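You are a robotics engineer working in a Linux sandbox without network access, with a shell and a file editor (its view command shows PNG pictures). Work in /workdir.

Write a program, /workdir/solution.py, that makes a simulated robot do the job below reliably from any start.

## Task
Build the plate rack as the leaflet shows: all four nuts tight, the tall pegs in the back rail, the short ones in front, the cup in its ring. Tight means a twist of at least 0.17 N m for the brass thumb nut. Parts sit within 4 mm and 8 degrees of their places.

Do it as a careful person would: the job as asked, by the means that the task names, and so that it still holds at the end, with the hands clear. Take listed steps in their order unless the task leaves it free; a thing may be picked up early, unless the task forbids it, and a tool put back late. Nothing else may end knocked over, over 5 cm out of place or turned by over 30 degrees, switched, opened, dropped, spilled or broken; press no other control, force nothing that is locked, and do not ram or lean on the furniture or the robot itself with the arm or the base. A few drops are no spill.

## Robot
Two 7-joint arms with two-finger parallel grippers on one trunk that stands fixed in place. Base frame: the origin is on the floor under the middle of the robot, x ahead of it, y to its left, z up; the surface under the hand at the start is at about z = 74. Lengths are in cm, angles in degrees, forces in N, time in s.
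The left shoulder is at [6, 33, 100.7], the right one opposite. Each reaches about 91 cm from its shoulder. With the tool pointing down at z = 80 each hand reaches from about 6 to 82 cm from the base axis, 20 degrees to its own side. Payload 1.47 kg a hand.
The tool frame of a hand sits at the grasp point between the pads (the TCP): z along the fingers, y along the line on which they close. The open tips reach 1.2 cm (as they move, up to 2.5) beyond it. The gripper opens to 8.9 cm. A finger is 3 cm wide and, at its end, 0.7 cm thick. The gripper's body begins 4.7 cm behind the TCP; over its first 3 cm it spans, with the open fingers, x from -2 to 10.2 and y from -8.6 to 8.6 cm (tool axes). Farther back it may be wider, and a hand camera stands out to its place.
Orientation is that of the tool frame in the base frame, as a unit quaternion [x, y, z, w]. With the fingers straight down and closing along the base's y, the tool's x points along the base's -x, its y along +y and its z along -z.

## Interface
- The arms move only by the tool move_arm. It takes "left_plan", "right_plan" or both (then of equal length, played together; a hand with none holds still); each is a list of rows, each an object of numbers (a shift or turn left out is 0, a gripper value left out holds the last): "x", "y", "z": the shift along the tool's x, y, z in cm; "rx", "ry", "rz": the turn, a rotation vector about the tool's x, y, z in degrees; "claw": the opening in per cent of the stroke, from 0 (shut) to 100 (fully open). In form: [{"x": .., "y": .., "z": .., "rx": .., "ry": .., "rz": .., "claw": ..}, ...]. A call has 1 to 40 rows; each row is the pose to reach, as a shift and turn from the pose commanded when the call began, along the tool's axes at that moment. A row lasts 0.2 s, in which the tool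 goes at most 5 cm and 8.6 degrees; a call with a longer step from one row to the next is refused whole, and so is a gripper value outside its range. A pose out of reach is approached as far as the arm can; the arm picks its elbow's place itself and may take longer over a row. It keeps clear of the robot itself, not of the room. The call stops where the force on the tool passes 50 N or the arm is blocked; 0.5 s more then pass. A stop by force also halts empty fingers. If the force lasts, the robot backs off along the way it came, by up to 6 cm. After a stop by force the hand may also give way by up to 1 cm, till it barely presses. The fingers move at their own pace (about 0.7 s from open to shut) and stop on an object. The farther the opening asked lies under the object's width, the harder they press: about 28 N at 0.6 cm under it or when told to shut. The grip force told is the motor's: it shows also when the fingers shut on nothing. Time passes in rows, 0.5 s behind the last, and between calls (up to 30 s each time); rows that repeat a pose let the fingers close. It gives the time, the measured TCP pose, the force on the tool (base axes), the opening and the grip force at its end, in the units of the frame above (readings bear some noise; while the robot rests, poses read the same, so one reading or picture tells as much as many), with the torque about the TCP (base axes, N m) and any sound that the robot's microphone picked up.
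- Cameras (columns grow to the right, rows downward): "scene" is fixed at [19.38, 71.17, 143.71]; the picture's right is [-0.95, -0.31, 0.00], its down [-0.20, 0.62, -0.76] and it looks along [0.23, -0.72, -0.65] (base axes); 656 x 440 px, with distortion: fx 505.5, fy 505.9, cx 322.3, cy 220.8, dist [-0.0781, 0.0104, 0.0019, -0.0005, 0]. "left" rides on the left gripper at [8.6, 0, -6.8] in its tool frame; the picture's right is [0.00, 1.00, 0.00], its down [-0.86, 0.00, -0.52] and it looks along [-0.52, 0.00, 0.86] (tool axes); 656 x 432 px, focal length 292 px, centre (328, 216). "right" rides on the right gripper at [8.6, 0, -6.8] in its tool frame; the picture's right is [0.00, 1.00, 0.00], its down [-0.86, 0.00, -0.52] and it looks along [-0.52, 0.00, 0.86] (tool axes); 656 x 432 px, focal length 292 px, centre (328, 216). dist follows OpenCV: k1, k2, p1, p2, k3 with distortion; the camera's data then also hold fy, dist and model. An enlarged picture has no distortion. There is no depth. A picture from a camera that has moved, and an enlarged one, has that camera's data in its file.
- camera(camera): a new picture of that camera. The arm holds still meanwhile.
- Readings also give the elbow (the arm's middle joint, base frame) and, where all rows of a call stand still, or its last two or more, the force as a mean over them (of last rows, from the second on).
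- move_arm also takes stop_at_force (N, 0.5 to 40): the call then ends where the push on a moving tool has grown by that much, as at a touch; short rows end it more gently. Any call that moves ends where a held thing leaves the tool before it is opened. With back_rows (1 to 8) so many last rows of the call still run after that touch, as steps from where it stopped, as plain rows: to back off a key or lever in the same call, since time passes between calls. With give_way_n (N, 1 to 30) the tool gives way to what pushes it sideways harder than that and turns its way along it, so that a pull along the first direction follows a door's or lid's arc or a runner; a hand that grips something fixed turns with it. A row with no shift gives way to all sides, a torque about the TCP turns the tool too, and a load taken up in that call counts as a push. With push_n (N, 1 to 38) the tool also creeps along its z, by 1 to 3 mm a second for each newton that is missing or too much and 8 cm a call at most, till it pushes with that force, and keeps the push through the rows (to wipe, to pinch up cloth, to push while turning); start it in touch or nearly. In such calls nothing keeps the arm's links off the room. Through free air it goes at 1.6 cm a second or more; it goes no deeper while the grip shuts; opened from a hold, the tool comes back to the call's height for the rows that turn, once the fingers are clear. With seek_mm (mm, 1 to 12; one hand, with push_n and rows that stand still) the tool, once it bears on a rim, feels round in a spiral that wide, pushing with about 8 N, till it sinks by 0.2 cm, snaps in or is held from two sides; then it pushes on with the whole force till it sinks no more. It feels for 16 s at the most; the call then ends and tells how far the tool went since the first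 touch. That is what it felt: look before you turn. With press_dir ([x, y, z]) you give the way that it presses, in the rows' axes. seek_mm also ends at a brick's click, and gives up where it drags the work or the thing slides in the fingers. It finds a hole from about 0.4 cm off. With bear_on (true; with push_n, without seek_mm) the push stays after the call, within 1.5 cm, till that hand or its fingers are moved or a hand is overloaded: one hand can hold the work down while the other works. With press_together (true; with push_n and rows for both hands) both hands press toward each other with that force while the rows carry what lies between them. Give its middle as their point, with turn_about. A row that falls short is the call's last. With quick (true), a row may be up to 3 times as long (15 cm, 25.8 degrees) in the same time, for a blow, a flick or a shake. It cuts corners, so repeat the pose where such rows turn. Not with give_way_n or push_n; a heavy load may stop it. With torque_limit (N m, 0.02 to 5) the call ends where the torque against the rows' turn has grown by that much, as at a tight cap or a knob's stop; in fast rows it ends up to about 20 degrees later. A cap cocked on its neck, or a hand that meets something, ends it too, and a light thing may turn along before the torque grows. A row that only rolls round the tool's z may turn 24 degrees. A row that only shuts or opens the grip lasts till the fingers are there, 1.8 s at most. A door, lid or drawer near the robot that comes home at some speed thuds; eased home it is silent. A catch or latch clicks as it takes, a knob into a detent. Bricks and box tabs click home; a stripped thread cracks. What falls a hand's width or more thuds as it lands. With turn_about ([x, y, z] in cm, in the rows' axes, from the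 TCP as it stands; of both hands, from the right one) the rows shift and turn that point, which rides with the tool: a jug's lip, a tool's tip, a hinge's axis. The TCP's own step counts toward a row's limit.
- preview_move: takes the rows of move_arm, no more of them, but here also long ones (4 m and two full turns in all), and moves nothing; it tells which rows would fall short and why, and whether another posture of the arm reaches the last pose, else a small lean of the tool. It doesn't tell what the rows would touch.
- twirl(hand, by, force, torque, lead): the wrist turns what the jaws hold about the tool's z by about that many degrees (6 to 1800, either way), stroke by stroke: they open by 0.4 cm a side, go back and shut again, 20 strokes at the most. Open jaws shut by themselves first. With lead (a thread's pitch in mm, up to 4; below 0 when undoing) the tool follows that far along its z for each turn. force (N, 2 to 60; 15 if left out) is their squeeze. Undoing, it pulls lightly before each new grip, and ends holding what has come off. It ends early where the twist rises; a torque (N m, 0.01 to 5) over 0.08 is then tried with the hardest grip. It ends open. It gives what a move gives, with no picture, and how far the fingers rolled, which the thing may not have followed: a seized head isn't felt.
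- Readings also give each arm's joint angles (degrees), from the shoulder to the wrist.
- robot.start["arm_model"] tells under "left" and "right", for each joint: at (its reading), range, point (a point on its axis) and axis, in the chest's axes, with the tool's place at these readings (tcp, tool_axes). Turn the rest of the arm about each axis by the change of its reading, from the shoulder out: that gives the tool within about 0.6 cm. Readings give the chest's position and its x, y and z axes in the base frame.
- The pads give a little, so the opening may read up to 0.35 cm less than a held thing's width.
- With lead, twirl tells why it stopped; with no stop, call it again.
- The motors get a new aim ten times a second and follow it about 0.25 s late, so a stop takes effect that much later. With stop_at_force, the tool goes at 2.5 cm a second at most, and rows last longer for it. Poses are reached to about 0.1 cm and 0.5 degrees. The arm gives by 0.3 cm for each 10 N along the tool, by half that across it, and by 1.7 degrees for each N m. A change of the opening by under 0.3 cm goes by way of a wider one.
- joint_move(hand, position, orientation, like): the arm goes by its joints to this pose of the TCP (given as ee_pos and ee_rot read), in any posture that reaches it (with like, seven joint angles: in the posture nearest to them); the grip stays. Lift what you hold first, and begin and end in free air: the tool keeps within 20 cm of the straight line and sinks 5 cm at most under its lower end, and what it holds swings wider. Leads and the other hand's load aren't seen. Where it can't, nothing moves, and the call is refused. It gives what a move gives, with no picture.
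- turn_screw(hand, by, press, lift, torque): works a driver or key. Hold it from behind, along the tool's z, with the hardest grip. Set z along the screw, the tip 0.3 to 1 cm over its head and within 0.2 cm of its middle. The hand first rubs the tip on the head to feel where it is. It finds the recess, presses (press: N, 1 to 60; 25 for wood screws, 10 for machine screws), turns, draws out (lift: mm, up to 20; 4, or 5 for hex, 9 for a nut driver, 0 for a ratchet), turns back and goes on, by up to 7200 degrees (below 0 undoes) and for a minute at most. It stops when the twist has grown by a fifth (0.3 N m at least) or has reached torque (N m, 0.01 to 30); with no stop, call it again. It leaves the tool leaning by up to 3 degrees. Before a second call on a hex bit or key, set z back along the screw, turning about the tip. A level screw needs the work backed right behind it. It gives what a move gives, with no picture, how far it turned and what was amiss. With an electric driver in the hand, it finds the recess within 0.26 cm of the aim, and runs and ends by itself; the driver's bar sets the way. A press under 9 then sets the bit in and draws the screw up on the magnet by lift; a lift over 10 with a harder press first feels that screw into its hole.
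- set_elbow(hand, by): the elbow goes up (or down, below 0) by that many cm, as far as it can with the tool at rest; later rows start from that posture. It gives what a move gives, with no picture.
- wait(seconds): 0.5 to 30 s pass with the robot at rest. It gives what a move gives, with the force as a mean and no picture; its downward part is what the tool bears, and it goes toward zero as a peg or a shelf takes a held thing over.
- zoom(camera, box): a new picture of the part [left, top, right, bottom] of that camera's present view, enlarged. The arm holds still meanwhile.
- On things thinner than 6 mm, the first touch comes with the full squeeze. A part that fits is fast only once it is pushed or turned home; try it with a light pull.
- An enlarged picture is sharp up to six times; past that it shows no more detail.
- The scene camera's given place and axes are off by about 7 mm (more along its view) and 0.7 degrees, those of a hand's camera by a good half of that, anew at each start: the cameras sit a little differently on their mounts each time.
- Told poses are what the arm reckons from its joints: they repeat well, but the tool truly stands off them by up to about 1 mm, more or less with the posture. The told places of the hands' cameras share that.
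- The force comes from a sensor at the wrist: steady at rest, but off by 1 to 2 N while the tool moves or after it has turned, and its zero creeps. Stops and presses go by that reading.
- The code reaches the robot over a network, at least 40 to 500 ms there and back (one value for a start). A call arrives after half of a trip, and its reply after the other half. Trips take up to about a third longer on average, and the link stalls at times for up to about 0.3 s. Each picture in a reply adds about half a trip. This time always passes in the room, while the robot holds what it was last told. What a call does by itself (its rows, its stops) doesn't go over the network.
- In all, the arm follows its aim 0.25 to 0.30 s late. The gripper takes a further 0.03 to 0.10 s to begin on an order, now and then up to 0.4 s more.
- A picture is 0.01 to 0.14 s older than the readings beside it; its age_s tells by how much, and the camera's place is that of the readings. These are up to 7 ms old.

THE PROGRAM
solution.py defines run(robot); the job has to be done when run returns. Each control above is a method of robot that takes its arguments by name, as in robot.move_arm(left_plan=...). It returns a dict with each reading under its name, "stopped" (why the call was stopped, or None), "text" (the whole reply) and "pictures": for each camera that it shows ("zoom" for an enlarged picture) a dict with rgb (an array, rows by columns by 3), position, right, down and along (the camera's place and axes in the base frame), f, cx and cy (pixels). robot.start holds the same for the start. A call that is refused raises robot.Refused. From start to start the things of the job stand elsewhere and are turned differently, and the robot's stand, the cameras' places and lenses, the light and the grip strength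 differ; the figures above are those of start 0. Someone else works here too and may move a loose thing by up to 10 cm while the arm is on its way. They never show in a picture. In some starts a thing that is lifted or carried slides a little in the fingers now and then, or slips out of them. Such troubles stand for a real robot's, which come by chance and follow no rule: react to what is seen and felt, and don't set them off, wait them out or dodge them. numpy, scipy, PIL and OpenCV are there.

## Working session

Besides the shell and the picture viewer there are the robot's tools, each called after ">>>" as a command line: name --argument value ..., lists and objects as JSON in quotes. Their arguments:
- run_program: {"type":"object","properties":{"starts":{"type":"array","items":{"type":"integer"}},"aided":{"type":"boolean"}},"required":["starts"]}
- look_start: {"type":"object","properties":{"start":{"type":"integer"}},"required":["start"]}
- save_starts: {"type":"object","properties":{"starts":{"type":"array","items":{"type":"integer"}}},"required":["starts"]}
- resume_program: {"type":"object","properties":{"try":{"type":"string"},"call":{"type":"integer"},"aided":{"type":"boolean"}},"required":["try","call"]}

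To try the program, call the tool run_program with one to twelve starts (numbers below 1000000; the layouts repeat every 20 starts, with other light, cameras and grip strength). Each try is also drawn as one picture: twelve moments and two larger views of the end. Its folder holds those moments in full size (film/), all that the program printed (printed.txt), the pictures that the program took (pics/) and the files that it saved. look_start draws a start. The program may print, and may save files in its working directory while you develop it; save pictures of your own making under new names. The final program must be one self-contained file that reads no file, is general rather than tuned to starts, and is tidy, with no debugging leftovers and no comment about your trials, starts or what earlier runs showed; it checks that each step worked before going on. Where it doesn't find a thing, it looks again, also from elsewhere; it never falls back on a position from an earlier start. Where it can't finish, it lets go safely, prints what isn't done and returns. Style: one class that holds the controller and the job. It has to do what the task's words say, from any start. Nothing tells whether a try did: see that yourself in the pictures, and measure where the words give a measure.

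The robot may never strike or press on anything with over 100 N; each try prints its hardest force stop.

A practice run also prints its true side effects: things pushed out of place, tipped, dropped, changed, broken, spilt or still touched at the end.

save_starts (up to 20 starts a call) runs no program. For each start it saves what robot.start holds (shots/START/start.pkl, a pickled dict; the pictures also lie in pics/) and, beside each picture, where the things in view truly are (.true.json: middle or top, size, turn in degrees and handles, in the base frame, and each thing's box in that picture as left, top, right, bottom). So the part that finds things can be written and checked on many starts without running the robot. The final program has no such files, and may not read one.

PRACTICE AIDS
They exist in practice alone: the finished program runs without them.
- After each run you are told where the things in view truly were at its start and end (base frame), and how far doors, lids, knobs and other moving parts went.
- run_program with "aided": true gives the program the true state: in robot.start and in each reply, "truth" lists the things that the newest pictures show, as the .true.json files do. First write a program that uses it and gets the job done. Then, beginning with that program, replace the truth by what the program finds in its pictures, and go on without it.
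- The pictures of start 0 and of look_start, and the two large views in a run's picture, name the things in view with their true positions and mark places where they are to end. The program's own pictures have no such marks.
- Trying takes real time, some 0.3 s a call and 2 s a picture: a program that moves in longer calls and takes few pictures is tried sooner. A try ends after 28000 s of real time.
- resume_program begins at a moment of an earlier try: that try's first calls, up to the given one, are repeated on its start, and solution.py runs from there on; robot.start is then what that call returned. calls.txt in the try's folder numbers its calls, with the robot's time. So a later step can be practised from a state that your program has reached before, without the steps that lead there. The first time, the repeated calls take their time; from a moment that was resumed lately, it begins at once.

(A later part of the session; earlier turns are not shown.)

```bash
cd /workdir && sed -n 1340,1665p solution.py
```

```text
            raise LookupError(f'the {kind} was not where it had been seen')
        return frame if in_stand else seen

    def pick(self, kind, plan):
        """Takes up a part with a chosen grip."""
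        if plan.cost > 400:
            raise RuntimeError(f'the hands cannot get at the {kind}')
        self.use(plan.hand)
        self.untwist()
        if self.hand not in self.mounts:
            self.calibrate(self.stage(), [self.board])
        width, opening = SIZE[kind][1], SIZE[kind][1] + PLAY[kind]
        hemmed_in = clearance(plan.pick, opening, self.obstacles(kind, plan.frame)) < .3
        if self.misses >= (1 if hemmed_in else 3) and np.ptp(apply(plan.frame, hull(kind))[:, 2]) < 3:
            self.misses = 0
            self.draw_clear(kind, plan.frame)
            raise LookupError(f'the {kind} had to be drawn clear first')
        self.travel(raised(plan.pick, 6.5), opening)
        self.failed_stances[self.hand].append(plan.pick)  # until the part is held
        seen = self.look_closely(kind, plan.frame)
        lying = kind in BARS or abs(seen[2, 2]) < .9
        turn = wrap(long_heading(kind, seen) - long_heading(kind, plan.frame)) if lying else 0
        stance = grip_stance(kind, seen, plan.pick[3] + turn, plan.pick[4], plan.shift)
        overlap = top_of(kind, seen) - apply(tool_pose(stance), hand_corners(opening))[:, 2].min()
        depth = 6 if hemmed_in else min(6, overlap + .5)
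        self.glide(steps(self.stance, raised(stance, depth), 1.5))
        if not self.lower(depth, 7, .4) or self.stance[2] < stance[2] + .4:
            self.set_opening(0)
            if -.55 < self.read('opening') - width < .45:
                grip = grip_on(kind, seen, np.r_[self.tool()[:3, 3], stance[3:]])
                self.held, self.mislaid, self.misses = Record(kind=kind, grip=grip, place_yaw=plan.place[3]), None, 0
                self.failed_stances[self.hand].pop()
                return
            self.set_opening(opening)
        self.misses += 1
        if self.filled_slots.get(kind):
            self.find_stand()
        raise LookupError(f'the fingers did not get hold of the {kind}')

    # Setting right what fell over

    def free_spot(self, kind, frame):
        """A pose on the bare table, not far from the part, with room all round."""
        def cost(spot):
            points = apply(spot, hull(kind))[:, :2]
            to_edge = min((points - low).min(), (high - points).min())
            return norm((spot - frame)[:2, 3]) / 15 - min(8, tree.query(points)[0].min(), 1.5 * to_edge + 1)

        tree, (low, high) = cKDTree(self.obstacles(kind, frame)[:, :2]), self.extent
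        places = product(np.arange(low[0], self.workplace[0], 1.5), np.arange(low[1], high[1], 1.5), [TABLE])
        yaws = range(0, 180, 30) if kind in BARS else (90,)
        return min((pose(place, (0, 0, yaw)) for place, yaw in product(places, yaws)), key=cost)

    def put_down(self, spot):
        """Lowers the held part onto the table until it or a finger touches, and lets go; gives its pose."""
        self.travel(raised(self.unwound(placing_stance(self.held.kind, self.held.grip, spot, self.held.place_yaw)), 3))
        self.lower(5, 4, .14)
        self.check_hold()
        frame = self.part_pose()
        self.let_go()
        self.glide(steps(self.stance, raised(self.stance, 5), 1.))
        return frame

    def drag(self, stance, way):
        """Presses the shut fingertips on what they touch in this stance, and draws them along."""
        self.travel(raised(stance, 2.5), 0)
        if self.lower(3, 4, .12):
            self.play(steps(self.stance, self.stance + np.r_[way[:2], 0, 0, 0], .1), push_n=5)
            self.take_bearings()
        self.glide(steps(self.stance, raised(self.stance, 5), 1.))

    def tip_over(self, middle, way, width):
        """Rolls a bar of this present width onto its next face, by its upper edge."""
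        height, obstacles, shift = sum(SIZE['rail'][1:]) - width, self.obstacles(), np.r_[3.7 * way[:2], 0, 0, 0]
        edge = np.r_[(middle + way * width / 2)[:2], TABLE + height + finger_reach(0), heading(way), 0]
        stances = [self.unwound(edge + np.r_[beyond * way[:2], 0, turn, 0])
                   for turn, beyond in ((90, .2), (-90, .2), (0, .9), (180, .9))]
        strains = [self.strain(stance, 0, obstacles) + self.strain(stance + shift, 0, obstacles) for stance in stances]
        self.drag(stances[np.argmin(strains)], shift)

    def draw_clear(self, kind, frame):
        """Slides or rolls a low part away from what leaves the fingers no room beside it."""
        obstacles, points, choices = self.obstacles(kind, frame), apply(frame, hull(kind)), []
        tree = cKDTree(obstacles[obstacles[:, 2] > points[:, 2].min() + .5, :2])
        top = np.r_[middle_of(kind, frame)[:2], points[:, 2].max()]
        options = list(product([False], range(0, 360, 45), range(0, 360, 90), (0,), (0, -.7, -1.2)))
        if kind not in BARS and abs(frame[2, 2]) < .3:
            options = [option for option in options if option[1] in (0, 180)]
            options += product([True], (90, 270), (0, 180), (0, -10, 10), (1.1, .4, -.3))
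        for rolls, angle, turn, tilt, lead in options:
            way = pose(turn=(0, 0, long_heading(kind, frame) + angle))[:3, 0] * (lead + 1.1 if rolls else 2)
            stance = self.unwound(np.r_[top, heading(way) + turn, tilt])
            stance[:3] = apply(tool_pose(stance), (-lead * np.cos(np.radians(turn)), 0, -finger_reach(0)))
            room = sum(min(2, tree.query((points + share * way)[:, :2])[0].min()) for share in (.2, .6, 1))
            choices.append((self.strain(stance, 0, obstacles) - 6 * room, stance, way * (1 + rolls)))
        _, stance, way = min(choices, key=lambda choice: choice[0])
        self.strike_off(kind, frame)
        self.drag(stance, way)

    def set_right(self, kind, frame):
        """Takes a part that has fallen over to a free spot; turns it a quarter turn toward upright if there is room."""
        self.strike_off(kind, frame)
        spot = self.free_spot(kind, frame)
        plan = self.choose_grip(kind, frame, spot)
        if kind not in BARS and plan.cost > 20:
            choices, (_, width, height) = [(plan.cost - 10, spot, plan)], SIZE[kind]
            for yaw in range(0, 360, 45):
                bed = turned(kind, spot @ pose((0, 0, (width - height) / 2), (0, 0, yaw)), (90, 0, 0))
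                first = self.choose_grip(kind, frame, bed)
                choices.append((first.cost + self.choose_grip(kind, bed, spot).cost, bed, first))
            _, spot, plan = min(choices, key=lambda choice: choice[0])
        self.pick(kind, plan)
        _, top_side, top_down = self.tool()[:3, :3].T @ frame[:3, 2]
        width = self.read('opening')
        frame = self.put_down(spot)
        if kind in BARS and (width < np.mean(SIZE[kind][1:]) or top_down > 0):
            self.tip_over(middle_of(kind, frame), -np.sign(top_side) * self.tool()[:3, 1], width)
        elif kind in PEGS and upright(spot):
            self.loose[kind].append(pose((*frame[:2, 3], TABLE)))
            self.mislaid = None

    # Fitting

    def bring(self, target, height):
        """Holds the part exactly over target."""
        goal = raised(placing_stance(self.held.kind, self.held.grip, target, self.stance[3]), height)
        if abs(goal[3] - self.stance[3]) < .1 and abs(goal[4] - self.stance[4]) < .7:
            goal[3:] = self.stance[3:]
        over = raised(goal, max(0, self.stance[2] - goal[2]))
        if not self.glide(steps(self.stance, over, 1.5, 4.) + steps(over, goal, 1.)):
            self.failed_stances[self.hand].append(goal)
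            self.untwist()
            raise LookupError('the arm did not get to where it was sent')
        for _ in range(2):
            part = self.part_pose()
            error = target[:3, 3] + (0, 0, height) - part[:3, 3]
            turn = wrap(heading(target[:, 0]) - heading(part[:, 0]), 180) if self.held.kind == 'rail' else 0
            if norm(error[:2]) < .07 and abs(error[2]) < .15 and abs(turn) < .3:
                return
            self.play([self.stance + np.r_[.7 * error, .7 * turn * (abs(turn) > .3), 0]] * 2)

    def over_seat(self, seat):
        """Carries the part to where the camera sees both it and its seat; gives the seat's pose."""
        kind = seat.kind
        for height in (0, 7, 0):
            target = self.board @ seat.local
            stance = placing_stance(kind, self.held.grip, target, self.held.place_yaw)
            ahead, aside = pose(turn=(0, 0, stance[3] - heading(self.board[:, 0])))[:2, :2].T
            x = seat.local[0, 3]
            spot = {'bearer': (.7 * x, 0), 'rail': (5 * ahead[0], 0),
                    'nut': (np.clip(x - 6 * ahead[0], -9, 9), -3 * ahead[1]),
                    'cup': (x, 0) + 7.5 * aside * np.sign(aside @ (1, -1.1))}.get(kind, (x, 0))
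            stance[:3] += apply(self.board, (*spot, STUD_TOP + 2.2 + height)) - target[:3, 3]
            if kind == 'cup':
                stance[2] = max(stance[2], *self.clear_heights([stance], SIZE[kind][1]))
            self.travel(stance)
            if self.measure_grip():
                target = self.seat_in(self.look(), seat)
                if target is not None:
                    return target
                if height:
                    self.find_board()
        self.put_down(self.free_spot(kind, self.part_pose()))
        raise LookupError(f'the {kind} and its place were not both to be seen')

    def gap(self, target):
        """How far the held part stands over its seat."""
        self.check_hold()
        return self.part_pose()[2, 3] - target[2, 3]

    def feel_for_seat(self, force):
        self.play([self.stance] * 3, push_n=force, seek_mm=2.5, press_dir=(-self.aim[2, :3]).tolist())
        self.take_bearings()

    def let_go(self):
        kind, self.held, self.mislaid = self.held.kind, None, self.part_pose()[:2, 3]
        self.set_opening(SIZE[kind][1] + PLAY[kind])
        self.settle()

    def push_home(self, target, leeway):
        """Lowers the held part and feels its way past every edge that it catches on; tells whether it is down."""
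        kind = self.held.kind
        home = leeway + (.8 if kind == 'nut' else .28)
        for force in (8, 8, 11, 14):
            self.lower(self.gap(target) + .9, 10 if kind in BARS else 6, .2, .6)
            if home < self.gap(target) < ENTRY[kind] + .3:
                self.feel_for_seat(force)
            if not home < self.gap(target) < ENTRY[kind] - .5:
                break
        return -.35 < self.gap(target) < home

    def has_entered(self, seat):
        """Whether the held part stands squarely on this seat's studs, or in its hole or ring, however high."""
        offset = inv(self.board @ seat.local) @ self.part_pose()
        square = seat.kind not in BARS or norm(offset[1:3, 0]) < .035
        inside = norm(offset[:2, 3]) < .6 and offset[2, 3] < ENTRY[seat.kind] - .2
        return seat.kind == self.held.kind and square and inside

    def insert(self, seat):
        """Sets the held part onto its studs, or into its hole or ring."""
        kind, entry, target = seat.kind, ENTRY[seat.kind], self.board @ seat.local
        for leeway in (0, .12, .2, .28):  # a part that always stops at one height is down, and its grip was misjudged
            if not self.has_entered(seat):
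                target = self.over_seat(seat)
                self.bring(target, entry + .3)
            if self.push_home(target, leeway):
                seen = self.sight(kind, self.part_pose(), (.3, .3, .05, 0, kind in BARS, kind in BARS))
                level = seen is not None and abs(seen[2, 0]) < (.035 if kind in BARS else .09)
                if level and norm((seen - target)[:2, 3]) < .8:
                    return
            if kind in BARS and self.measure_grip() and self.has_entered(seat):
                if abs(self.gap(target)) < .15:
                    return
                self.let_go()  # pulled back, it would jam and lift the board
                raise LookupError(f'the {kind} stuck on its studs')
            self.bring(target, entry + 1)
        raise LookupError(f'the {kind} did not go into its place')

    def turning_range(self):
        """The span of yaw, half a turn at most, through which the hand rolls most easily where it stands."""
        obstacles, free = self.obstacles(), []
        obstacles = obstacles[obstacles[:, 2] > self.stance[2]]
        for yaw in self.stance[3] - self.wrist_roll() + np.arange(-160, 161, 5):
            stance = np.r_[self.stance[:3], yaw, 0]
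            points = apply(tool_pose(stance), hand_corners(3.3))
            crowded = len(obstacles) and cKDTree(obstacles).query(points)[0].min() < 2
            if self.room_behind(stance, 3.3) > 1.2 and not crowded:
                free.append(yaw)
        spans = np.split(free, np.nonzero(np.diff(free) > 6)[0] + 1)
        span = min(spans, key=lambda span: abs(span - self.stance[3]).min(initial=999))
        if len(span) < 10:
            raise RuntimeError('there is no room to turn the nut')
        low = np.clip(self.stance[3] - self.wrist_roll() - 85, span[0], max(span[0], span[-1] - 170))
        return low, min(low + 170, span[-1])

    def stroke(self, place, yaws, pace, twist):
        """Turns the nut from one yaw toward the other, following its thread; tells whether the twist was reached."""
        start, end = np.r_[place, yaws[0], 0], np.r_[place, yaws[1], 0]
        end[2] = max(TABLE + SIZE['frame'][2] + NUT_GRIP_HEIGHT, end[2] - NUT_PITCH * (yaws[0] - yaws[1]) / 360)
        centred = np.r_[place, self.stance[3], 0]
        if not self.glide(steps(self.stance, centred, 1., 4.) + steps(centred, start, 4., 22.)):
            raise LookupError('the arm did not get to where it was sent')
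        try:
            self.play([self.stance], 0)
            if abs(self.read('opening') - SIZE['nut'][1]) > .45:
                raise LookupError('the nut is not on its stud')
            return 'torque' in (self.play(steps(self.stance, end, 4., pace), torque_limit=twist) or '')
        finally:
            self.play([self.stance], SIZE['nut'][1] + PLAY['nut'])

    def screw_down(self):
        """Runs the held nut down its stud and tightens it."""
        place = self.part_pose()[:3, 3] + (0, 0, NUT_GRIP_HEIGHT)
        low, high = self.turning_range()
        middle = np.clip(self.stance[3] - self.wrist_roll(), low + 22, high - 22)
        self.let_go()
        self.glide(steps(self.stance, np.r_[place, self.stance[3], 0], 1., 4.))
        for _ in range(int(10 * 360 / (high - low))):
            snug = self.stroke(place, (high, low), 22., SNUG_TWIST)
            place[2] = self.stance[2]
            if snug and any(self.stroke(place, (middle + 22, middle - 22), 3., twist) for twist in TIGHT_TWISTS):
                return
        raise LookupError('the nut does not come tight')

    # The job

    def fit_part(self, seat):
        """Fits a part into this seat, or into the one that it has fallen into."""
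        kind = seat.kind
        if not self.held:
            frame = self.next_part(kind)
            if not upright(frame):
                self.set_right(kind, frame)
                raise LookupError(f'the {kind} had to be turned upright first')
            self.pick(kind, self.choose_grip(kind, frame, self.board @ seat.local))
            meant = self.held.grip
            if kind in BARS and self.measure_grip() and abs(self.held.grip - meant)[0, 3] > 2:
                self.let_go()
                raise LookupError(f'the {kind} was not gripped at the right spot')
        seat = next((other for other in self.seats if not other.done and self.has_entered(other)), seat)
        self.insert(seat)
        if kind == 'nut':
            self.screw_down()
        else:
            self.let_go()
        self.glide(steps(self.stance, raised(self.stance, 4.5), 1.5))
        seat.done, self.mislaid = True, None
        if kind == 'bearer' or not self.sits(seat):
            self.review([seat])

    def assemble(self):
        for seat in self.seats:
            while not seat.done:
                self.persist(12, self.fit_part, seat)
        self.review([seat for seat in self.seats if seat.kind not in BARS])

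    def persist(self, tries, step, *arguments):
        for _ in range(tries):
            try:
                return step(*arguments)
            except (LookupError, self.robot.Refused) as trouble:
                print(f'Trying again: {trouble}.')
        raise RuntimeError('a step went wrong time and again')

    def withdraw(self):
        """Sets down what the hand still holds and takes the hand up, clear of everything."""
        for _ in range(3):
            with suppress(LookupError, self.robot.Refused):
                if self.held:
                    self.put_down(self.free_spot(self.held.kind, self.part_pose()))
                return self.rise()

    def build(self):
        try:
            self.persist(4, self.survey)
            self.persist(3, self.assemble)
            print('The rack is built.')
        except (RuntimeError, self.robot.Refused) as trouble:
            missing = [seat.kind for seat in self.seats if not seat.done]
            print(f'Stopped: {trouble}. Not done:', ', '.join(missing) or 'the last check')
        finally:
            self.withdraw()


def run(robot):
    RackBuilder(robot).build()
```

>>> run_program --starts '[203,204,205,206,207,209,210,211,212,213,214,228]'

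```text
start 203: the program ran to its end; ended at 1053 s after 581 calls; force stops 0; side effects: none; picture: runs/036_start203/film.png
truly, at the start (base frame, cm): blue drip board middle [44.8, 16.4, 76.8], turned -90.0 degrees; notched bearer middle [43.8, 40.2, 75.0], turned 102.0 degrees; peg rail middle [26.3, 26.6, 75.0], turned -87.0 degrees; notched bearer middle [49.2, 48.5, 75.0], turned 77.0 degrees; peg rail middle [32.6, 17.4, 75.0], turned -88.0 degrees; short peg middle [55.0, -10.1, 77.9], turned -109.0 degrees; short peg middle [51.6, -8.9, 77.9], turned -109.0 degrees; short peg middle [48.2, -7.7, 77.9], turned -109.0 degrees; short peg middle [44.8, -6.6, 77.9], turned -109.0 degrees; short peg middle [41.4, -5.4, 77.9], turned -109.0 degrees; tall peg middle [53.2, -15.4, 80.1], turned -109.0 degrees; tall peg middle [49.8, -14.2, 80.1], turned -109.0 degrees; tall peg middle [46.4, -13.0, 80.1], turned -109.0 degrees; tall peg middle [43.0, -11.9, 80.1], turned -109.0 degrees; tall peg middle [39.6, -10.7, 80.1], turned -109.0 degrees; cutlery cup middle [33.2, 50.8, 78.5], turned -104.0 degrees
truly, at the end (base frame, cm): blue drip board middle [44.6, 16.5, 76.8], turned -90.0 degrees; notched bearer middle [44.6, 9.2, 76.2], turned 89.0 degrees; peg rail middle [48.9, 20.4, 77.4], turned -91.0 degrees; notched bearer middle [44.8, 31.6, 76.2], turned 90.0 degrees; peg rail middle [40.5, 20.4, 77.4], turned -90.0 degrees; short peg middle [40.4, 13.6, 80.3], turned -135.0 degrees; short peg middle [40.5, 17.0, 80.3], turned 180.0 degrees; short peg middle [40.5, 20.5, 80.3], turned 180.0 degrees; short peg middle [40.5, 23.9, 80.3], turned -180.0 degrees; short peg middle [40.5, 27.2, 80.3], turned 179.0 degrees; tall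 peg middle [48.9, 13.6, 82.5], turned -151.0 degrees; tall peg middle [48.9, 17.0, 82.5], turned 180.0 degrees; tall peg middle [48.9, 20.4, 82.5], turned 180.0 degrees; tall peg middle [49.0, 23.8, 82.5], turned 179.0 degrees; tall peg middle [49.0, 27.2, 82.5], turned 179.0 degrees; cutlery cup middle [44.6, 2.9, 79.7], turned 165.0 degrees
The rack is built.

start 204: the program ran to its end; ended at 1410 s after 690 calls; force stops 0; side effects: none; picture: runs/036_start204/film.png
truly, at the start (base frame, cm): blue drip board middle [50.0, 8.9, 76.8], turned -93.0 degrees; notched bearer middle [48.7, 31.5, 75.0], turned -86.0 degrees; peg rail middle [32.3, 13.4, 75.0], turned -97.0 degrees; notched bearer middle [49.4, 41.8, 75.0], turned -84.0 degrees; peg rail middle [38.1, 10.7, 75.0], turned -91.0 degrees; short peg middle [57.8, -21.6, 77.9], turned -119.0 degrees; short peg middle [54.6, -19.9, 77.9], turned -119.0 degrees; short peg middle [51.5, -18.2, 77.9], turned -119.0 degrees; short peg middle [48.3, -16.4, 77.9], turned -119.0 degrees; short peg middle [45.2, -14.7, 77.9], turned -119.0 degrees; tall peg middle [55.1, -26.5, 80.1], turned -119.0 degrees; tall peg middle [52.0, -24.8, 80.1], turned -119.0 degrees; tall peg middle [48.8, -23.1, 80.1], turned -119.0 degrees; tall peg middle [45.6, -21.4, 80.1], turned -119.0 degrees; tall peg middle [42.5, -19.6, 80.1], turned -119.0 degrees; cutlery cup middle [35.9, 39.8, 78.5], turned -112.0 degrees
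truly, at the end (base frame, cm): blue drip board middle [49.7, 9.0, 76.8], turned -93.0 degrees; notched bearer middle [50.4, 24.2, 76.2], turned -92.0 degrees; peg rail middle [54.1, 12.8, 77.4], turned -93.0 degrees; notched bearer middle [49.3, 1.8, 76.2], turned -93.0 degrees; peg rail middle [45.7, 13.3, 77.4], turned -93.0 degrees; short peg middle [45.3, 6.4, 80.3], turned -3.0 degrees; short peg middle [45.5, 9.9, 80.3], turned -2.0 degrees; short peg middle [45.6, 13.3, 80.3], turned -3.0 degrees; short peg middle [45.8, 16.6, 80.3], turned 4.0 degrees; short peg middle [46.0, 20.0, 80.3], turned 1.0 degrees; tall peg middle [53.8, 6.0, 82.5], turned -18.0 degrees; tall peg middle [53.9, 9.4, 82.5], turned 177.0 degrees; tall peg middle [54.1, 12.8, 82.5], turned 177.0 degrees; tall peg middle [54.2, 16.2, 82.5], turned 177.0 degrees; tall peg middle [54.4, 19.6, 82.5], turned -173.0 degrees; cutlery cup middle [49.0, -4.6, 79.7], turned -130.0 degrees
Trying again: the bearer slipped out of the fingers.
Trying again: the bearer had to be turned upright first.
The rack is built.

start 205: the program ran to its end; ended at 1304 s after 675 calls; force stops 0; side effects: none; picture: runs/036_start205/film.png
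truly, at the start (base frame, cm): blue drip board middle [46.4, 15.5, 76.8], turned -95.0 degrees; notched bearer middle [48.1, 37.4, 75.0], turned -90.0 degrees; peg rail middle [26.5, 13.5, 75.0], turned -83.0 degrees; notched bearer middle [53.8, 45.6, 75.0], turned -89.0 degrees; peg rail middle [33.3, 13.1, 75.0], turned -90.0 degrees; short peg middle [51.6, -11.6, 77.9], turned -101.0 degrees; short peg middle [48.1, -10.9, 77.9], turned -101.0 degrees; short peg middle [44.5, -10.2, 77.9], turned -101.0 degrees; short peg middle [41.0, -9.5, 77.9], turned -101.0 degrees; short peg middle [37.5, -8.8, 77.9], turned -101.0 degrees; tall peg middle [50.5, -17.1, 80.1], turned -101.0 degrees; tall peg middle [47.0, -16.4, 80.1], turned -101.0 degrees; tall peg middle [43.5, -15.7, 80.1], turned -101.0 degrees; tall peg middle [39.9, -15.0, 80.1], turned -101.0 degrees; tall peg middle [36.4, -14.3, 80.1], turned -101.0 degrees; cutlery cup middle [30.4, 41.6, 78.5], turned -119.0 degrees
truly, at the end (base frame, cm): blue drip board middle [46.2, 15.6, 76.8], turned -95.0 degrees; notched bearer middle [45.6, 8.5, 76.2], turned -95.0 degrees; peg rail middle [42.5, 20.0, 77.4], turned -95.0 degrees; notched bearer middle [47.6, 30.7, 76.2], turned -95.0 degrees; peg rail middle [50.8, 19.1, 77.4], turned -95.0 degrees; short peg middle [41.8, 13.2, 80.3], turned -96.0 degrees; short peg middle [42.2, 16.6, 80.3], turned 175.0 degrees; short peg middle [42.5, 20.0, 80.3], turned 175.0 degrees; short peg middle [42.8, 23.4, 80.3], turned 175.0 degrees; short peg middle [43.1, 26.8, 80.3], turned 174.0 degrees; tall peg middle [50.1, 12.3, 82.5], turned -156.0 degrees; tall peg middle [50.4, 15.7, 82.5], turned 175.0 degrees; tall peg middle [50.7, 19.1, 82.5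], turned 175.0 degrees; tall peg middle [51.1, 22.5, 82.5], turned -176.0 degrees; tall peg middle [51.4, 25.9, 82.5], turned 161.0 degrees; cutlery cup middle [45.0, 2.1, 79.7], turned -140.0 degrees
Trying again: the rail slipped out of the fingers.
Trying again: the rail had to be turned upright first.
Trying again: the nut slipped out of the fingers.
The rack is built.

start 206: the program ran to its end; ended at 1298 s after 629 calls; force stops 0; side effects: none; picture: runs/036_start206/film.png
truly, at the start (base frame, cm): blue drip board middle [51.4, 6.6, 76.8], turned -91.0 degrees; notched bearer middle [48.5, 27.7, 75.0], turned -92.0 degrees; peg rail middle [30.2, 16.4, 75.0], turned -91.0 degrees; notched bearer middle [56.0, 37.8, 75.0], turned 101.0 degrees; peg rail middle [38.3, 9.8, 75.0], turned -99.0 degrees; short peg middle [56.0, -17.6, 77.9], turned -74.0 degrees; short peg middle [52.5, -18.6, 77.9], turned -74.0 degrees; short peg middle [49.1, -19.6, 77.9], turned -74.0 degrees; short peg middle [45.6, -20.5, 77.9], turned -74.0 degrees; short peg middle [42.1, -21.5, 77.9], turned -74.0 degrees; tall peg middle [57.5, -23.0, 80.1], turned -74.0 degrees; tall peg middle [54.0, -24.0, 80.1], turned -74.0 degrees; tall peg middle [50.6, -25.0, 80.1], turned -74.0 degrees; tall peg middle [47.1, -25.9, 80.1], turned -74.0 degrees; tall peg middle [43.7, -26.9, 80.1], turned -74.0 degrees; cutlery cup middle [39.2, 36.6, 78.5], turned -98.0 degrees
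truly, at the end (base frame, cm): blue drip board middle [51.2, 6.6, 76.8], turned -91.0 degrees; notched bearer middle [51.1, -0.6, 76.2], turned -91.0 degrees; peg rail middle [55.4, 10.6, 77.4], turned -91.0 degrees; notched bearer middle [51.4, 21.9, 76.2], turned 90.0 degrees; peg rail middle [47.1, 10.8, 77.4], turned -91.0 degrees; short peg middle [47.0, 4.0, 80.3], turned -24.0 degrees; short peg middle [47.0, 7.3, 80.3], turned 26.0 degrees; short peg middle [47.0, 10.8, 80.3], turned -1.0 degrees; short peg middle [47.1, 14.2, 80.3], turned 0.0 degrees; short peg middle [47.1, 17.6, 80.3], turned -1.0 degrees; tall peg middle [55.4, 3.8, 82.5], turned -1.0 degrees; tall peg middle [55.4, 7.2, 82.5], turned 0.0 degrees; tall peg middle [55.4, 10.7, 82.5], turned -13.0 degrees; tall peg middle [55.4, 14.1, 82.5], turned -106.0 degrees; tall peg middle [55.5, 17.4, 82.5], turned -106.0 degrees; cutlery cup middle [51.0, -6.9, 79.7], turned 171.0 degrees
The rack is built.

start 207: the program ran to its end; ended at 1312 s after 650 calls; force stops 0; side effects: none; picture: runs/036_start207/film.png
truly, at the start (base frame, cm): blue drip board middle [47.9, 7.4, 76.8], turned -89.0 degrees; notched bearer middle [60.1, 37.0, 75.0], turned 113.0 degrees; peg rail middle [27.8, 9.4, 75.0], turned -88.0 degrees; notched bearer middle [43.3, 35.1, 75.0], turned -18.0 degrees; peg rail middle [35.0, 10.9, 75.0], turned -88.0 degrees; short peg middle [50.5, -18.1, 77.9], turned -96.0 degrees; short peg middle [46.9, -17.7, 77.9], turned -96.0 degrees; short peg middle [43.4, -17.3, 77.9], turned -96.0 degrees; short peg middle [39.8, -16.9, 77.9], turned -96.0 degrees; short peg middle [36.2, -16.5, 77.9], turned -96.0 degrees; tall peg middle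 [49.9, -23.6, 80.1], turned -96.0 degrees; tall peg middle [46.3, -23.2, 80.1], turned -96.0 degrees; tall peg middle [42.7, -22.8, 80.1], turned -96.0 degrees; tall peg middle [39.2, -22.4, 80.1], turned -96.0 degrees; tall peg middle [35.6, -22.0, 80.1], turned -96.0 degrees; cutlery cup middle [29.6, 31.5, 78.5], turned 63.0 degrees
truly, at the end (base frame, cm): blue drip board middle [47.6, 7.5, 76.8], turned -88.0 degrees; notched bearer middle [47.2, 22.7, 76.2], turned 92.0 degrees; peg rail middle [51.7, 11.7, 77.4], turned -89.0 degrees; notched bearer middle [47.8, 0.3, 76.2], turned -89.0 degrees; peg rail middle [43.3, 11.4, 77.4], turned -89.0 degrees; short peg middle [43.5, 4.6, 80.3], turned 1.0 degrees; short peg middle [43.4, 8.1, 80.3], turned 1.0 degrees; short peg middle [43.3, 11.5, 80.3], turned 2.0 degrees; short peg middle [43.2, 14.8, 80.3], turned 2.0 degrees; short peg middle [43.1, 18.3, 80.3], turned 2.0 degrees; tall peg middle [51.9, 4.8, 82.5], turned 1.0 degrees; tall peg middle [51.8, 8.2, 82.5], turned 1.0 degrees; tall peg middle [51.7, 11.6, 82.5], turned -179.0 degrees; tall peg middle [51.6, 15.1, 82.5], turned -179.0 degrees; tall peg middle [51.5, 18.4, 82.5], turned -179.0 degrees; cutlery cup middle [47.9, -6.0, 79.7], turned 78.0 degrees
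Trying again: the bearer was not where it had been seen.
The rack is built.

start 209: the program ran to its end; ended at 1235 s after 641 calls; force stops 0; side effects: none; picture: runs/036_start209/film.png
truly, at the start (base frame, cm): blue drip board middle [54.9, 16.3, 76.8], turned -91.0 degrees; notched bearer middle [55.2, 38.6, 75.0], turned -85.0 degrees; peg rail middle [38.8, 15.0, 75.0], turned -89.0 degrees; notched bearer middle [42.6, 46.1, 75.0], turned -115.0 degrees; peg rail middle [43.4, 11.5, 75.0], turned -89.0 degrees; short peg middle [67.5, -17.6, 77.9], turned -119.0 degrees; short peg middle [64.4, -15.9, 77.9], turned -119.0 degrees; short peg middle [61.2, -14.1, 77.9], turned -119.0 degrees; short peg middle [58.1, -12.4, 77.9], turned -119.0 degrees; short peg middle [55.0, -10.6, 77.9], turned -119.0 degrees; tall peg middle [64.8, -22.5, 80.1], turned -119.0 degrees; tall peg middle [61.7, -20.8, 80.1], turned -119.0 degrees; tall peg middle [58.5, -19.0, 80.1], turned -119.0 degrees; tall peg middle [55.4, -17.3, 80.1], turned -119.0 degrees; tall peg middle [52.2, -15.5, 80.1], turned -119.0 degrees; cutlery cup middle [38.2, 36.0, 78.5], turned -120.0 degrees
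truly, at the end (base frame, cm): blue drip board middle [54.6, 16.3, 76.8], turned -91.0 degrees; notched bearer middle [54.9, 31.5, 76.2], turned -90.0 degrees; peg rail middle [58.9, 20.3, 77.4], turned -91.0 degrees; notched bearer middle [54.5, 9.2, 76.2], turned -91.0 degrees; peg rail middle [50.5, 20.4, 77.4], turned -91.0 degrees; short peg middle [50.4, 13.6, 80.3], turned -76.0 degrees; short peg middle [50.5, 17.0, 80.3], turned 6.0 degrees; short peg middle [50.6, 20.4, 80.3], turned 179.0 degrees; short peg middle [50.6, 23.8, 80.3], turned 179.0 degrees; short peg middle [50.7, 27.2, 80.3], turned 179.0 degrees; tall peg middle [58.8, 13.5, 82.5], turned -1.0 degrees; tall peg middle [58.8, 16.9, 82.5], turned 179.0 degrees; tall peg middle [58.9, 20.3, 82.5], turned 179.0 degrees; tall peg middle [59.0, 23.7, 82.5], turned 179.0 degrees; tall peg middle [59.0, 27.1, 82.5], turned 179.0 degrees; cutlery cup middle [54.4, 2.8, 79.7], turned 149.0 degrees
Trying again: the fingers did not get hold of the rail.
The rack is built.

start 210: the program ran to its end; ended at 1369 s after 715 calls; force stops 0; side effects: none; picture: runs/036_start210/film.png
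truly, at the start (base frame, cm): blue drip board middle [57.3, 2.0, 76.8], turned -91.0 degrees; notched bearer middle [56.1, 26.6, 75.0], turned -98.0 degrees; peg rail middle [34.6, -1.3, 75.0], turned -91.0 degrees; notched bearer middle [62.8, 34.5, 75.0], turned -92.0 degrees; peg rail middle [43.4, 6.3, 75.0], turned -76.0 degrees; short peg middle [66.9, -26.8, 77.9], turned -105.0 degrees; short peg middle [63.4, -25.9, 77.9], turned -105.0 degrees; short peg middle [59.9, -25.0, 77.9], turned -105.0 degrees; short peg middle [56.4, -24.1, 77.9], turned -105.0 degrees; short peg middle [52.9, -23.2, 77.9], turned -105.0 degrees; tall peg middle [65.5, -32.2, 80.1], turned -105.0 degrees; tall peg middle [62.0, -31.3, 80.1], turned -105.0 degrees; tall peg middle [58.5, -30.4, 80.1], turned -105.0 degrees; tall peg middle [55.0, -29.5, 80.1], turned -105.0 degrees; tall peg middle [51.5, -28.6, 80.1], turned -105.0 degrees; cutlery cup middle [41.0, 28.7, 78.5], turned 18.0 degrees
truly, at the end (base frame, cm): blue drip board middle [57.2, 2.0, 76.8], turned -91.0 degrees; notched bearer middle [57.0, -5.1, 76.2], turned -91.0 degrees; peg rail middle [61.5, 6.0, 77.4], turned -91.0 degrees; notched bearer middle [57.5, 17.2, 76.2], turned -91.0 degrees; peg rail middle [53.1, 6.2, 77.4], turned -91.0 degrees; short peg middle [52.9, -0.6, 80.3], turned 29.0 degrees; short peg middle [53.0, 2.7, 80.3], turned 0.0 degrees; short peg middle [53.1, 6.2, 80.3], turned -1.0 degrees; short peg middle [53.2, 9.6, 80.3], turned -24.0 degrees; short peg middle [53.2, 13.0, 80.3], turned -1.0 degrees; tall peg middle [61.3, -0.8, 82.5], turned -1.0 degrees; tall peg middle [61.4, 2.6, 82.5], turned -1.0 degrees; tall peg middle [61.5, 6.0, 82.5], turned -1.0 degrees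; tall peg middle [61.5, 9.4, 82.5], turned -2.0 degrees; tall peg middle [61.6, 12.8, 82.5], turned -166.0 degrees; cutlery cup middle [56.9, -11.5, 79.7], turned 47.0 degrees
Trying again: the bearer slipped out of the fingers.
Trying again: the bearer slipped out of the fingers.
Trying again: the nut slipped out of the fingers.
Trying again: the nut had to be turned upright first.
Trying again: the nut had to be turned upright first.
The rack is built.

start 211: the program ran to its end; ended at 1600 s after 724 calls; force stops 0; side effects: none; picture: runs/036_start211/film.png
truly, at the start (base frame, cm): blue drip board middle [55.4, 11.5, 76.8], turned -88.0 degrees; notched bearer middle [53.1, 37.8, 75.0], turned -43.0 degrees; peg rail middle [35.3, 18.5, 75.0], turned -89.0 degrees; notched bearer middle [52.3, 47.5, 75.0], turned -96.0 degrees; peg rail middle [42.8, 16.8, 75.0], turned -85.0 degrees; short peg middle [60.6, -18.7, 77.9], turned -124.0 degrees; short peg middle [57.6, -16.7, 77.9], turned -124.0 degrees; short peg middle [54.6, -14.7, 77.9], turned -124.0 degrees; short peg middle [51.6, -12.7, 77.9], turned -124.0 degrees; short peg middle [48.6, -10.7, 77.9], turned -124.0 degrees; tall peg middle [57.5, -23.4, 80.1], turned -124.0 degrees; tall peg middle [54.5, -21.4, 80.1], turned -124.0 degrees; tall peg middle [51.5, -19.4, 80.1], turned -124.0 degrees; tall peg middle [48.5, -17.4, 80.1], turned -124.0 degrees; tall peg middle [45.5, -15.4, 80.1], turned -124.0 degrees; cutlery cup middle [38.2, 40.1, 78.5], turned 32.0 degrees
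truly, at the end (base frame, cm): blue drip board middle [55.0, 11.6, 76.8], turned -88.0 degrees; notched bearer middle [55.2, 4.3, 76.2], turned -88.0 degrees; peg rail middle [59.1, 15.6, 77.4], turned -88.0 degrees; notched bearer middle [54.5, 26.7, 76.2], turned -89.0 degrees; peg rail middle [50.7, 15.5, 77.4], turned -89.0 degrees; short peg middle [50.8, 12.1, 80.3], turned -37.0 degrees; short peg middle [50.8, 8.7, 80.3], turned -8.0 degrees; short peg middle [50.7, 15.5, 80.3], turned -178.0 degrees; short peg middle [50.6, 18.9, 80.3], turned -177.0 degrees; short peg middle [50.5, 22.3, 80.3], turned -178.0 degrees; tall peg middle [59.3, 8.9, 82.5], turned -166.0 degrees; tall peg middle [59.2, 12.2, 82.5], turned -178.0 degrees; tall peg middle [59.1, 15.6, 82.5], turned -179.0 degrees; tall peg middle [59.0, 19.0, 82.5], turned -179.0 degrees; tall peg middle [58.9, 22.4, 82.5], turned -179.0 degrees; cutlery cup middle [55.4, -2.0, 79.7], turned -56.0 degrees
Trying again: the nut slipped out of the fingers.
Trying again: the short peg slipped out of the fingers.
The rack is built.

start 212: the program ran to its end; ended at 1159 s after 637 calls; force stops 0; side effects: none; picture: runs/036_start212/film.png
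truly, at the start (base frame, cm): blue drip board middle [60.1, 10.0, 76.8], turned -88.0 degrees; notched bearer middle [74.4, 41.0, 75.0], turned 85.0 degrees; peg rail middle [40.5, 7.4, 75.0], turned -95.0 degrees; notched bearer middle [59.8, 34.5, 75.0], turned 79.0 degrees; peg rail middle [48.4, 8.4, 75.0], turned -91.0 degrees; short peg middle [68.5, -21.1, 77.9], turned -112.0 degrees; short peg middle [65.2, -19.7, 77.9], turned -112.0 degrees; short peg middle [61.9, -18.3, 77.9], turned -112.0 degrees; short peg middle [58.6, -17.0, 77.9], turned -112.0 degrees; short peg middle [55.2, -15.6, 77.9], turned -112.0 degrees; tall peg middle [66.4, -26.3, 80.1], turned -112.0 degrees; tall peg middle [63.1, -24.9, 80.1], turned -112.0 degrees; tall peg middle [59.8, -23.5, 80.1], turned -112.0 degrees; tall peg middle [56.4, -22.2, 80.1], turned -112.0 degrees; tall peg middle [53.1, -20.8, 80.1], turned -112.0 degrees; cutlery cup middle [45.4, 32.4, 78.5], turned 142.0 degrees
truly, at the end (base frame, cm): blue drip board middle [60.0, 10.0, 76.8], turned -88.0 degrees; notched bearer middle [59.3, 25.3, 76.2], turned 93.0 degrees; peg rail middle [64.0, 14.3, 77.4], turned -87.0 degrees; notched bearer middle [60.3, 2.9, 76.2], turned 92.0 degrees; peg rail middle [55.6, 13.9, 77.4], turned -87.0 degrees; short peg middle [55.9, 7.1, 80.3], turned -43.0 degrees; short peg middle [55.8, 10.5, 80.3], turned 2.0 degrees; short peg middle [55.6, 13.9, 80.3], turned 3.0 degrees; short peg middle [55.5, 17.3, 80.3], turned -177.0 degrees; short peg middle [55.3, 20.7, 80.3], turned -174.0 degrees; tall peg middle [64.3, 7.5, 82.5], turned 2.0 degrees; tall peg middle [64.1, 10.9, 82.5], turned 2.0 degrees; tall peg middle [64.0, 14.3, 82.5], turned -162.0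 degrees; tall peg middle [63.8, 17.7, 82.5], turned -177.0 degrees; tall peg middle [63.7, 21.1, 82.5], turned -177.0 degrees; cutlery cup middle [60.6, -3.5, 79.7], turned 54.0 degrees
The rack is built.

start 213: the program ran to its end; ended at 1246 s after 653 calls; force stops 0; side effects: none; picture: runs/036_start213/film.png
truly, at the start (base frame, cm): blue drip board middle [55.5, 13.2, 76.8], turned -87.0 degrees; notched bearer middle [57.1, 36.1, 75.0], turned 90.0 degrees; peg rail middle [37.3, 16.7, 75.0], turned -94.0 degrees; notched bearer middle [66.9, 47.9, 75.0], turned -83.0 degrees; peg rail middle [42.9, 19.8, 75.0], turned -94.0 degrees; short peg middle [67.7, -15.9, 77.9], turned -109.0 degrees; short peg middle [64.3, -14.8, 77.9], turned -109.0 degrees; short peg middle [60.9, -13.6, 77.9], turned -109.0 degrees; short peg middle [57.5, -12.4, 77.9], turned -109.0 degrees; short peg middle [54.1, -11.2, 77.9], turned -109.0 degrees; tall peg middle [65.9, -21.2, 80.1], turned -109.0 degrees; tall peg middle [62.5, -20.1, 80.1], turned -109.0 degrees; tall peg middle [59.1, -18.9, 80.1], turned -109.0 degrees; tall peg middle [55.7, -17.7, 80.1], turned -109.0 degrees; tall peg middle [52.3, -16.5, 80.1], turned -109.0 degrees; cutlery cup middle [41.4, 41.0, 78.5], turned 16.0 degrees
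truly, at the end (base frame, cm): blue drip board middle [55.4, 13.2, 76.8], turned -87.0 degrees; notched bearer middle [55.8, 6.1, 76.2], turned 93.0 degrees; peg rail middle [59.4, 17.5, 77.4], turned -87.0 degrees; notched bearer middle [54.5, 28.4, 76.2], turned -87.0 degrees; peg rail middle [51.0, 16.9, 77.4], turned -87.0 degrees; short peg middle [51.3, 10.2, 80.3], turned -116.0 degrees; short peg middle [51.1, 13.6, 80.3], turned 3.0 degrees; short peg middle [50.9, 16.9, 80.3], turned -177.0 degrees; short peg middle [50.8, 20.3, 80.3], turned -162.0 degrees; short peg middle [50.6, 23.7, 80.3], turned -177.0 degrees; tall peg middle [59.7, 10.7, 82.5], turned 3.0 degrees; tall peg middle [59.5, 14.1, 82.5], turned -176.0 degrees; tall peg middle [59.3, 17.5, 82.5], turned -176.0 degrees; tall peg middle [59.2, 20.9, 82.5], turned -177.0 degrees; tall peg middle [59.0, 24.3, 82.5], turned -170.0 degrees; cutlery cup middle [56.1, -0.3, 79.7], turned -71.0 degrees
Trying again: the fingers did not get hold of the nut.
The rack is built.

start 214: the program ran to its end; ended at 1187 s after 634 calls; force stops 0; side effects: none; picture: runs/036_start214/film.png
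truly, at the start (base frame, cm): blue drip board middle [46.3, 24.9, 76.8], turned -89.0 degrees; notched bearer middle [52.8, 52.3, 75.0], turned 77.0 degrees; peg rail middle [26.5, 24.2, 75.0], turned -97.0 degrees; notched bearer middle [35.3, 55.9, 75.0], turned 69.0 degrees; peg rail middle [33.7, 21.4, 75.0], turned -87.0 degrees; short peg middle [54.8, -0.6, 77.9], turned -64.0 degrees; short peg middle [51.5, -2.1, 77.9], turned -64.0 degrees; short peg middle [48.3, -3.7, 77.9], turned -64.0 degrees; short peg middle [45.1, -5.3, 77.9], turned -64.0 degrees; short peg middle [41.8, -6.8, 77.9], turned -64.0 degrees; tall peg middle [57.2, -5.6, 80.1], turned -64.0 degrees; tall peg middle [54.0, -7.2, 80.1], turned -64.0 degrees; tall peg middle [50.7, -8.7, 80.1], turned -64.0 degrees; tall peg middle [47.5, -10.3, 80.1], turned -64.0 degrees; tall peg middle [44.2, -11.9, 80.1], turned -64.0 degrees; cutlery cup middle [28.5, 47.5, 78.5], turned -89.0 degrees
truly, at the end (base frame, cm): blue drip board middle [46.0, 25.0, 76.8], turned -89.0 degrees; notched bearer middle [45.9, 40.2, 76.2], turned 90.0 degrees; peg rail middle [50.2, 29.1, 77.4], turned -90.0 degrees; notched bearer middle [46.1, 17.8, 76.2], turned 90.0 degrees; peg rail middle [41.8, 29.0, 77.4], turned -89.0 degrees; short peg middle [41.9, 22.2, 80.3], turned -45.0 degrees; short peg middle [41.9, 25.6, 80.3], turned -165.0 degrees; short peg middle [41.8, 29.0, 80.3], turned 1.0 degrees; short peg middle [41.8, 32.4, 80.3], turned 1.0 degrees; short peg middle [41.8, 35.8, 80.3], turned 1.0 degrees; tall peg middle [50.2, 22.2, 82.5], turned -123.0 degrees; tall peg middle [50.2, 25.7, 82.5], turned 11.0 degrees; tall peg middle [50.2, 29.1, 82.5], turned 9.0 degrees; tall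 peg middle [50.2, 32.5, 82.5], turned 10.0 degrees; tall peg middle [50.1, 35.8, 82.5], turned 12.0 degrees; cutlery cup middle [46.2, 11.5, 79.7], turned -119.0 degrees
The rack is built.

start 228: the program ran to its end; ended at 1309 s after 652 calls; force stops 0; side effects: none; picture: runs/036_start228/film.png
truly, at the start (base frame, cm): blue drip board middle [57.4, 20.5, 76.8], turned -87.0 degrees; notched bearer middle [56.9, 42.8, 75.0], turned -81.0 degrees; peg rail middle [35.7, 21.6, 75.0], turned -88.0 degrees; notched bearer middle [55.7, 50.3, 75.0], turned 93.0 degrees; peg rail middle [43.7, 16.7, 75.0], turned -85.0 degrees; short peg middle [59.1, -6.6, 77.9], turned -67.0 degrees; short peg middle [55.8, -8.1, 77.9], turned -67.0 degrees; short peg middle [52.5, -9.5, 77.9], turned -67.0 degrees; short peg middle [49.2, -10.9, 77.9], turned -67.0 degrees; short peg middle [45.9, -12.3, 77.9], turned -67.0 degrees; tall peg middle [61.3, -11.8, 80.1], turned -67.0 degrees; tall peg middle [58.0, -13.2, 80.1], turned -67.0 degrees; tall peg middle [54.7, -14.6, 80.1], turned -67.0 degrees; tall peg middle [51.4, -16.1, 80.1], turned -67.0 degrees; tall peg middle [48.1, -17.5, 80.1], turned -67.0 degrees; cutlery cup middle [44.6, 43.5, 78.5], turned -97.0 degrees
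truly, at the end (base frame, cm): blue drip board middle [57.2, 20.5, 76.8], turned -87.0 degrees; notched bearer middle [57.6, 13.4, 76.2], turned -87.0 degrees; peg rail middle [61.2, 24.7, 77.4], turned -87.0 degrees; notched bearer middle [56.5, 35.6, 76.2], turned 93.0 degrees; peg rail middle [52.9, 24.3, 77.4], turned -87.0 degrees; short peg middle [53.2, 17.5, 80.3], turned -79.0 degrees; short peg middle [53.0, 20.9, 80.3], turned -162.0 degrees; short peg middle [52.9, 24.3, 80.3], turned -177.0 degrees; short peg middle [52.7, 27.7, 80.3], turned 175.0 degrees; short peg middle [52.5, 31.1, 80.3], turned 3.0 degrees; tall peg middle [61.6, 17.9, 82.5], turned -120.0 degrees; tall peg middle [61.4, 21.2, 82.5], turned -163.0 degrees; tall peg middle [61.3, 24.7, 82.5], turned -163.0 degrees; tall peg middle [61.1, 28.0, 82.5], turned -165.0 degrees; tall peg middle [60.9, 31.5, 82.5], turned 14.0 degrees; cutlery cup middle [57.9, 7.0, 79.7], turned 175.0 degrees
Trying again: the bearer slipped out of the fingers.
The rack is built.
```

```bash
cd /workdir && cmp solution.py /tmp/solution_036.py && python3 ends.py 036; ls runs/036_start203 | head; ls runs/036_start203/pics | tail -22; grep -n -i "torque" runs/036_start203/calls.txt | head -30 | cut -c1-330; cat pm.py; cat ends.py
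```

```text
calls.txt
film
film.png
pics
printed.txt
solution.py
624_zoom.json
624_zoom.png
625_zoom.json
625_zoom.png
626_zoom.json
626_zoom.png
627_zoom.json
627_zoom.png
628_zoom.json
628_zoom.png
629_zoom.json
629_zoom.png
630_zoom.json
630_zoom.png
631_zoom.json
631_zoom.png
632_zoom.json
632_zoom.png
633_zoom.json
633_zoom.png
634_zoom.json
634_zoom.png
"""pm.py cols scale files..."""
import sys,cv2,numpy as np
c,k=int(sys.argv[1]),float(sys.argv[2]); ims=[]
for f in sys.argv[3:]:
    im=cv2.resize(cv2.imread(f),(int(656*k),int(432*k)),interpolation=cv2.INTER_AREA); cv2.putText(im,f.split('start')[1].replace('/pics/',' ')[:-4],(3,14),0,.5,(0,255,0),1); ims.append(im)
while len(ims)%c: ims.append(0*ims[0])
cv2.imwrite('pics/m.png',np.vstack([np.hstack(ims[i:i+c]) for i in range(0,len(ims),c)]))
import sys,glob,cv2,numpy as np
ims=[]
for d in sorted(glob.glob(f'runs/{sys.argv[1]}_*')):
    im=cv2.imread(sorted(glob.glob(d+'/film/*'))[-1])[20:380,60:540].copy()
    cv2.putText(im,d.split('start')[1],(4,22),0,.8,(0,255,0),2); ims.append(im)
while len(ims)%4: ims.append(0*ims[0])
cv2.imwrite('pics/ends.png',np.vstack([np.hstack(ims[i:i+4]) for i in range(0,len(ims),4)]))
```

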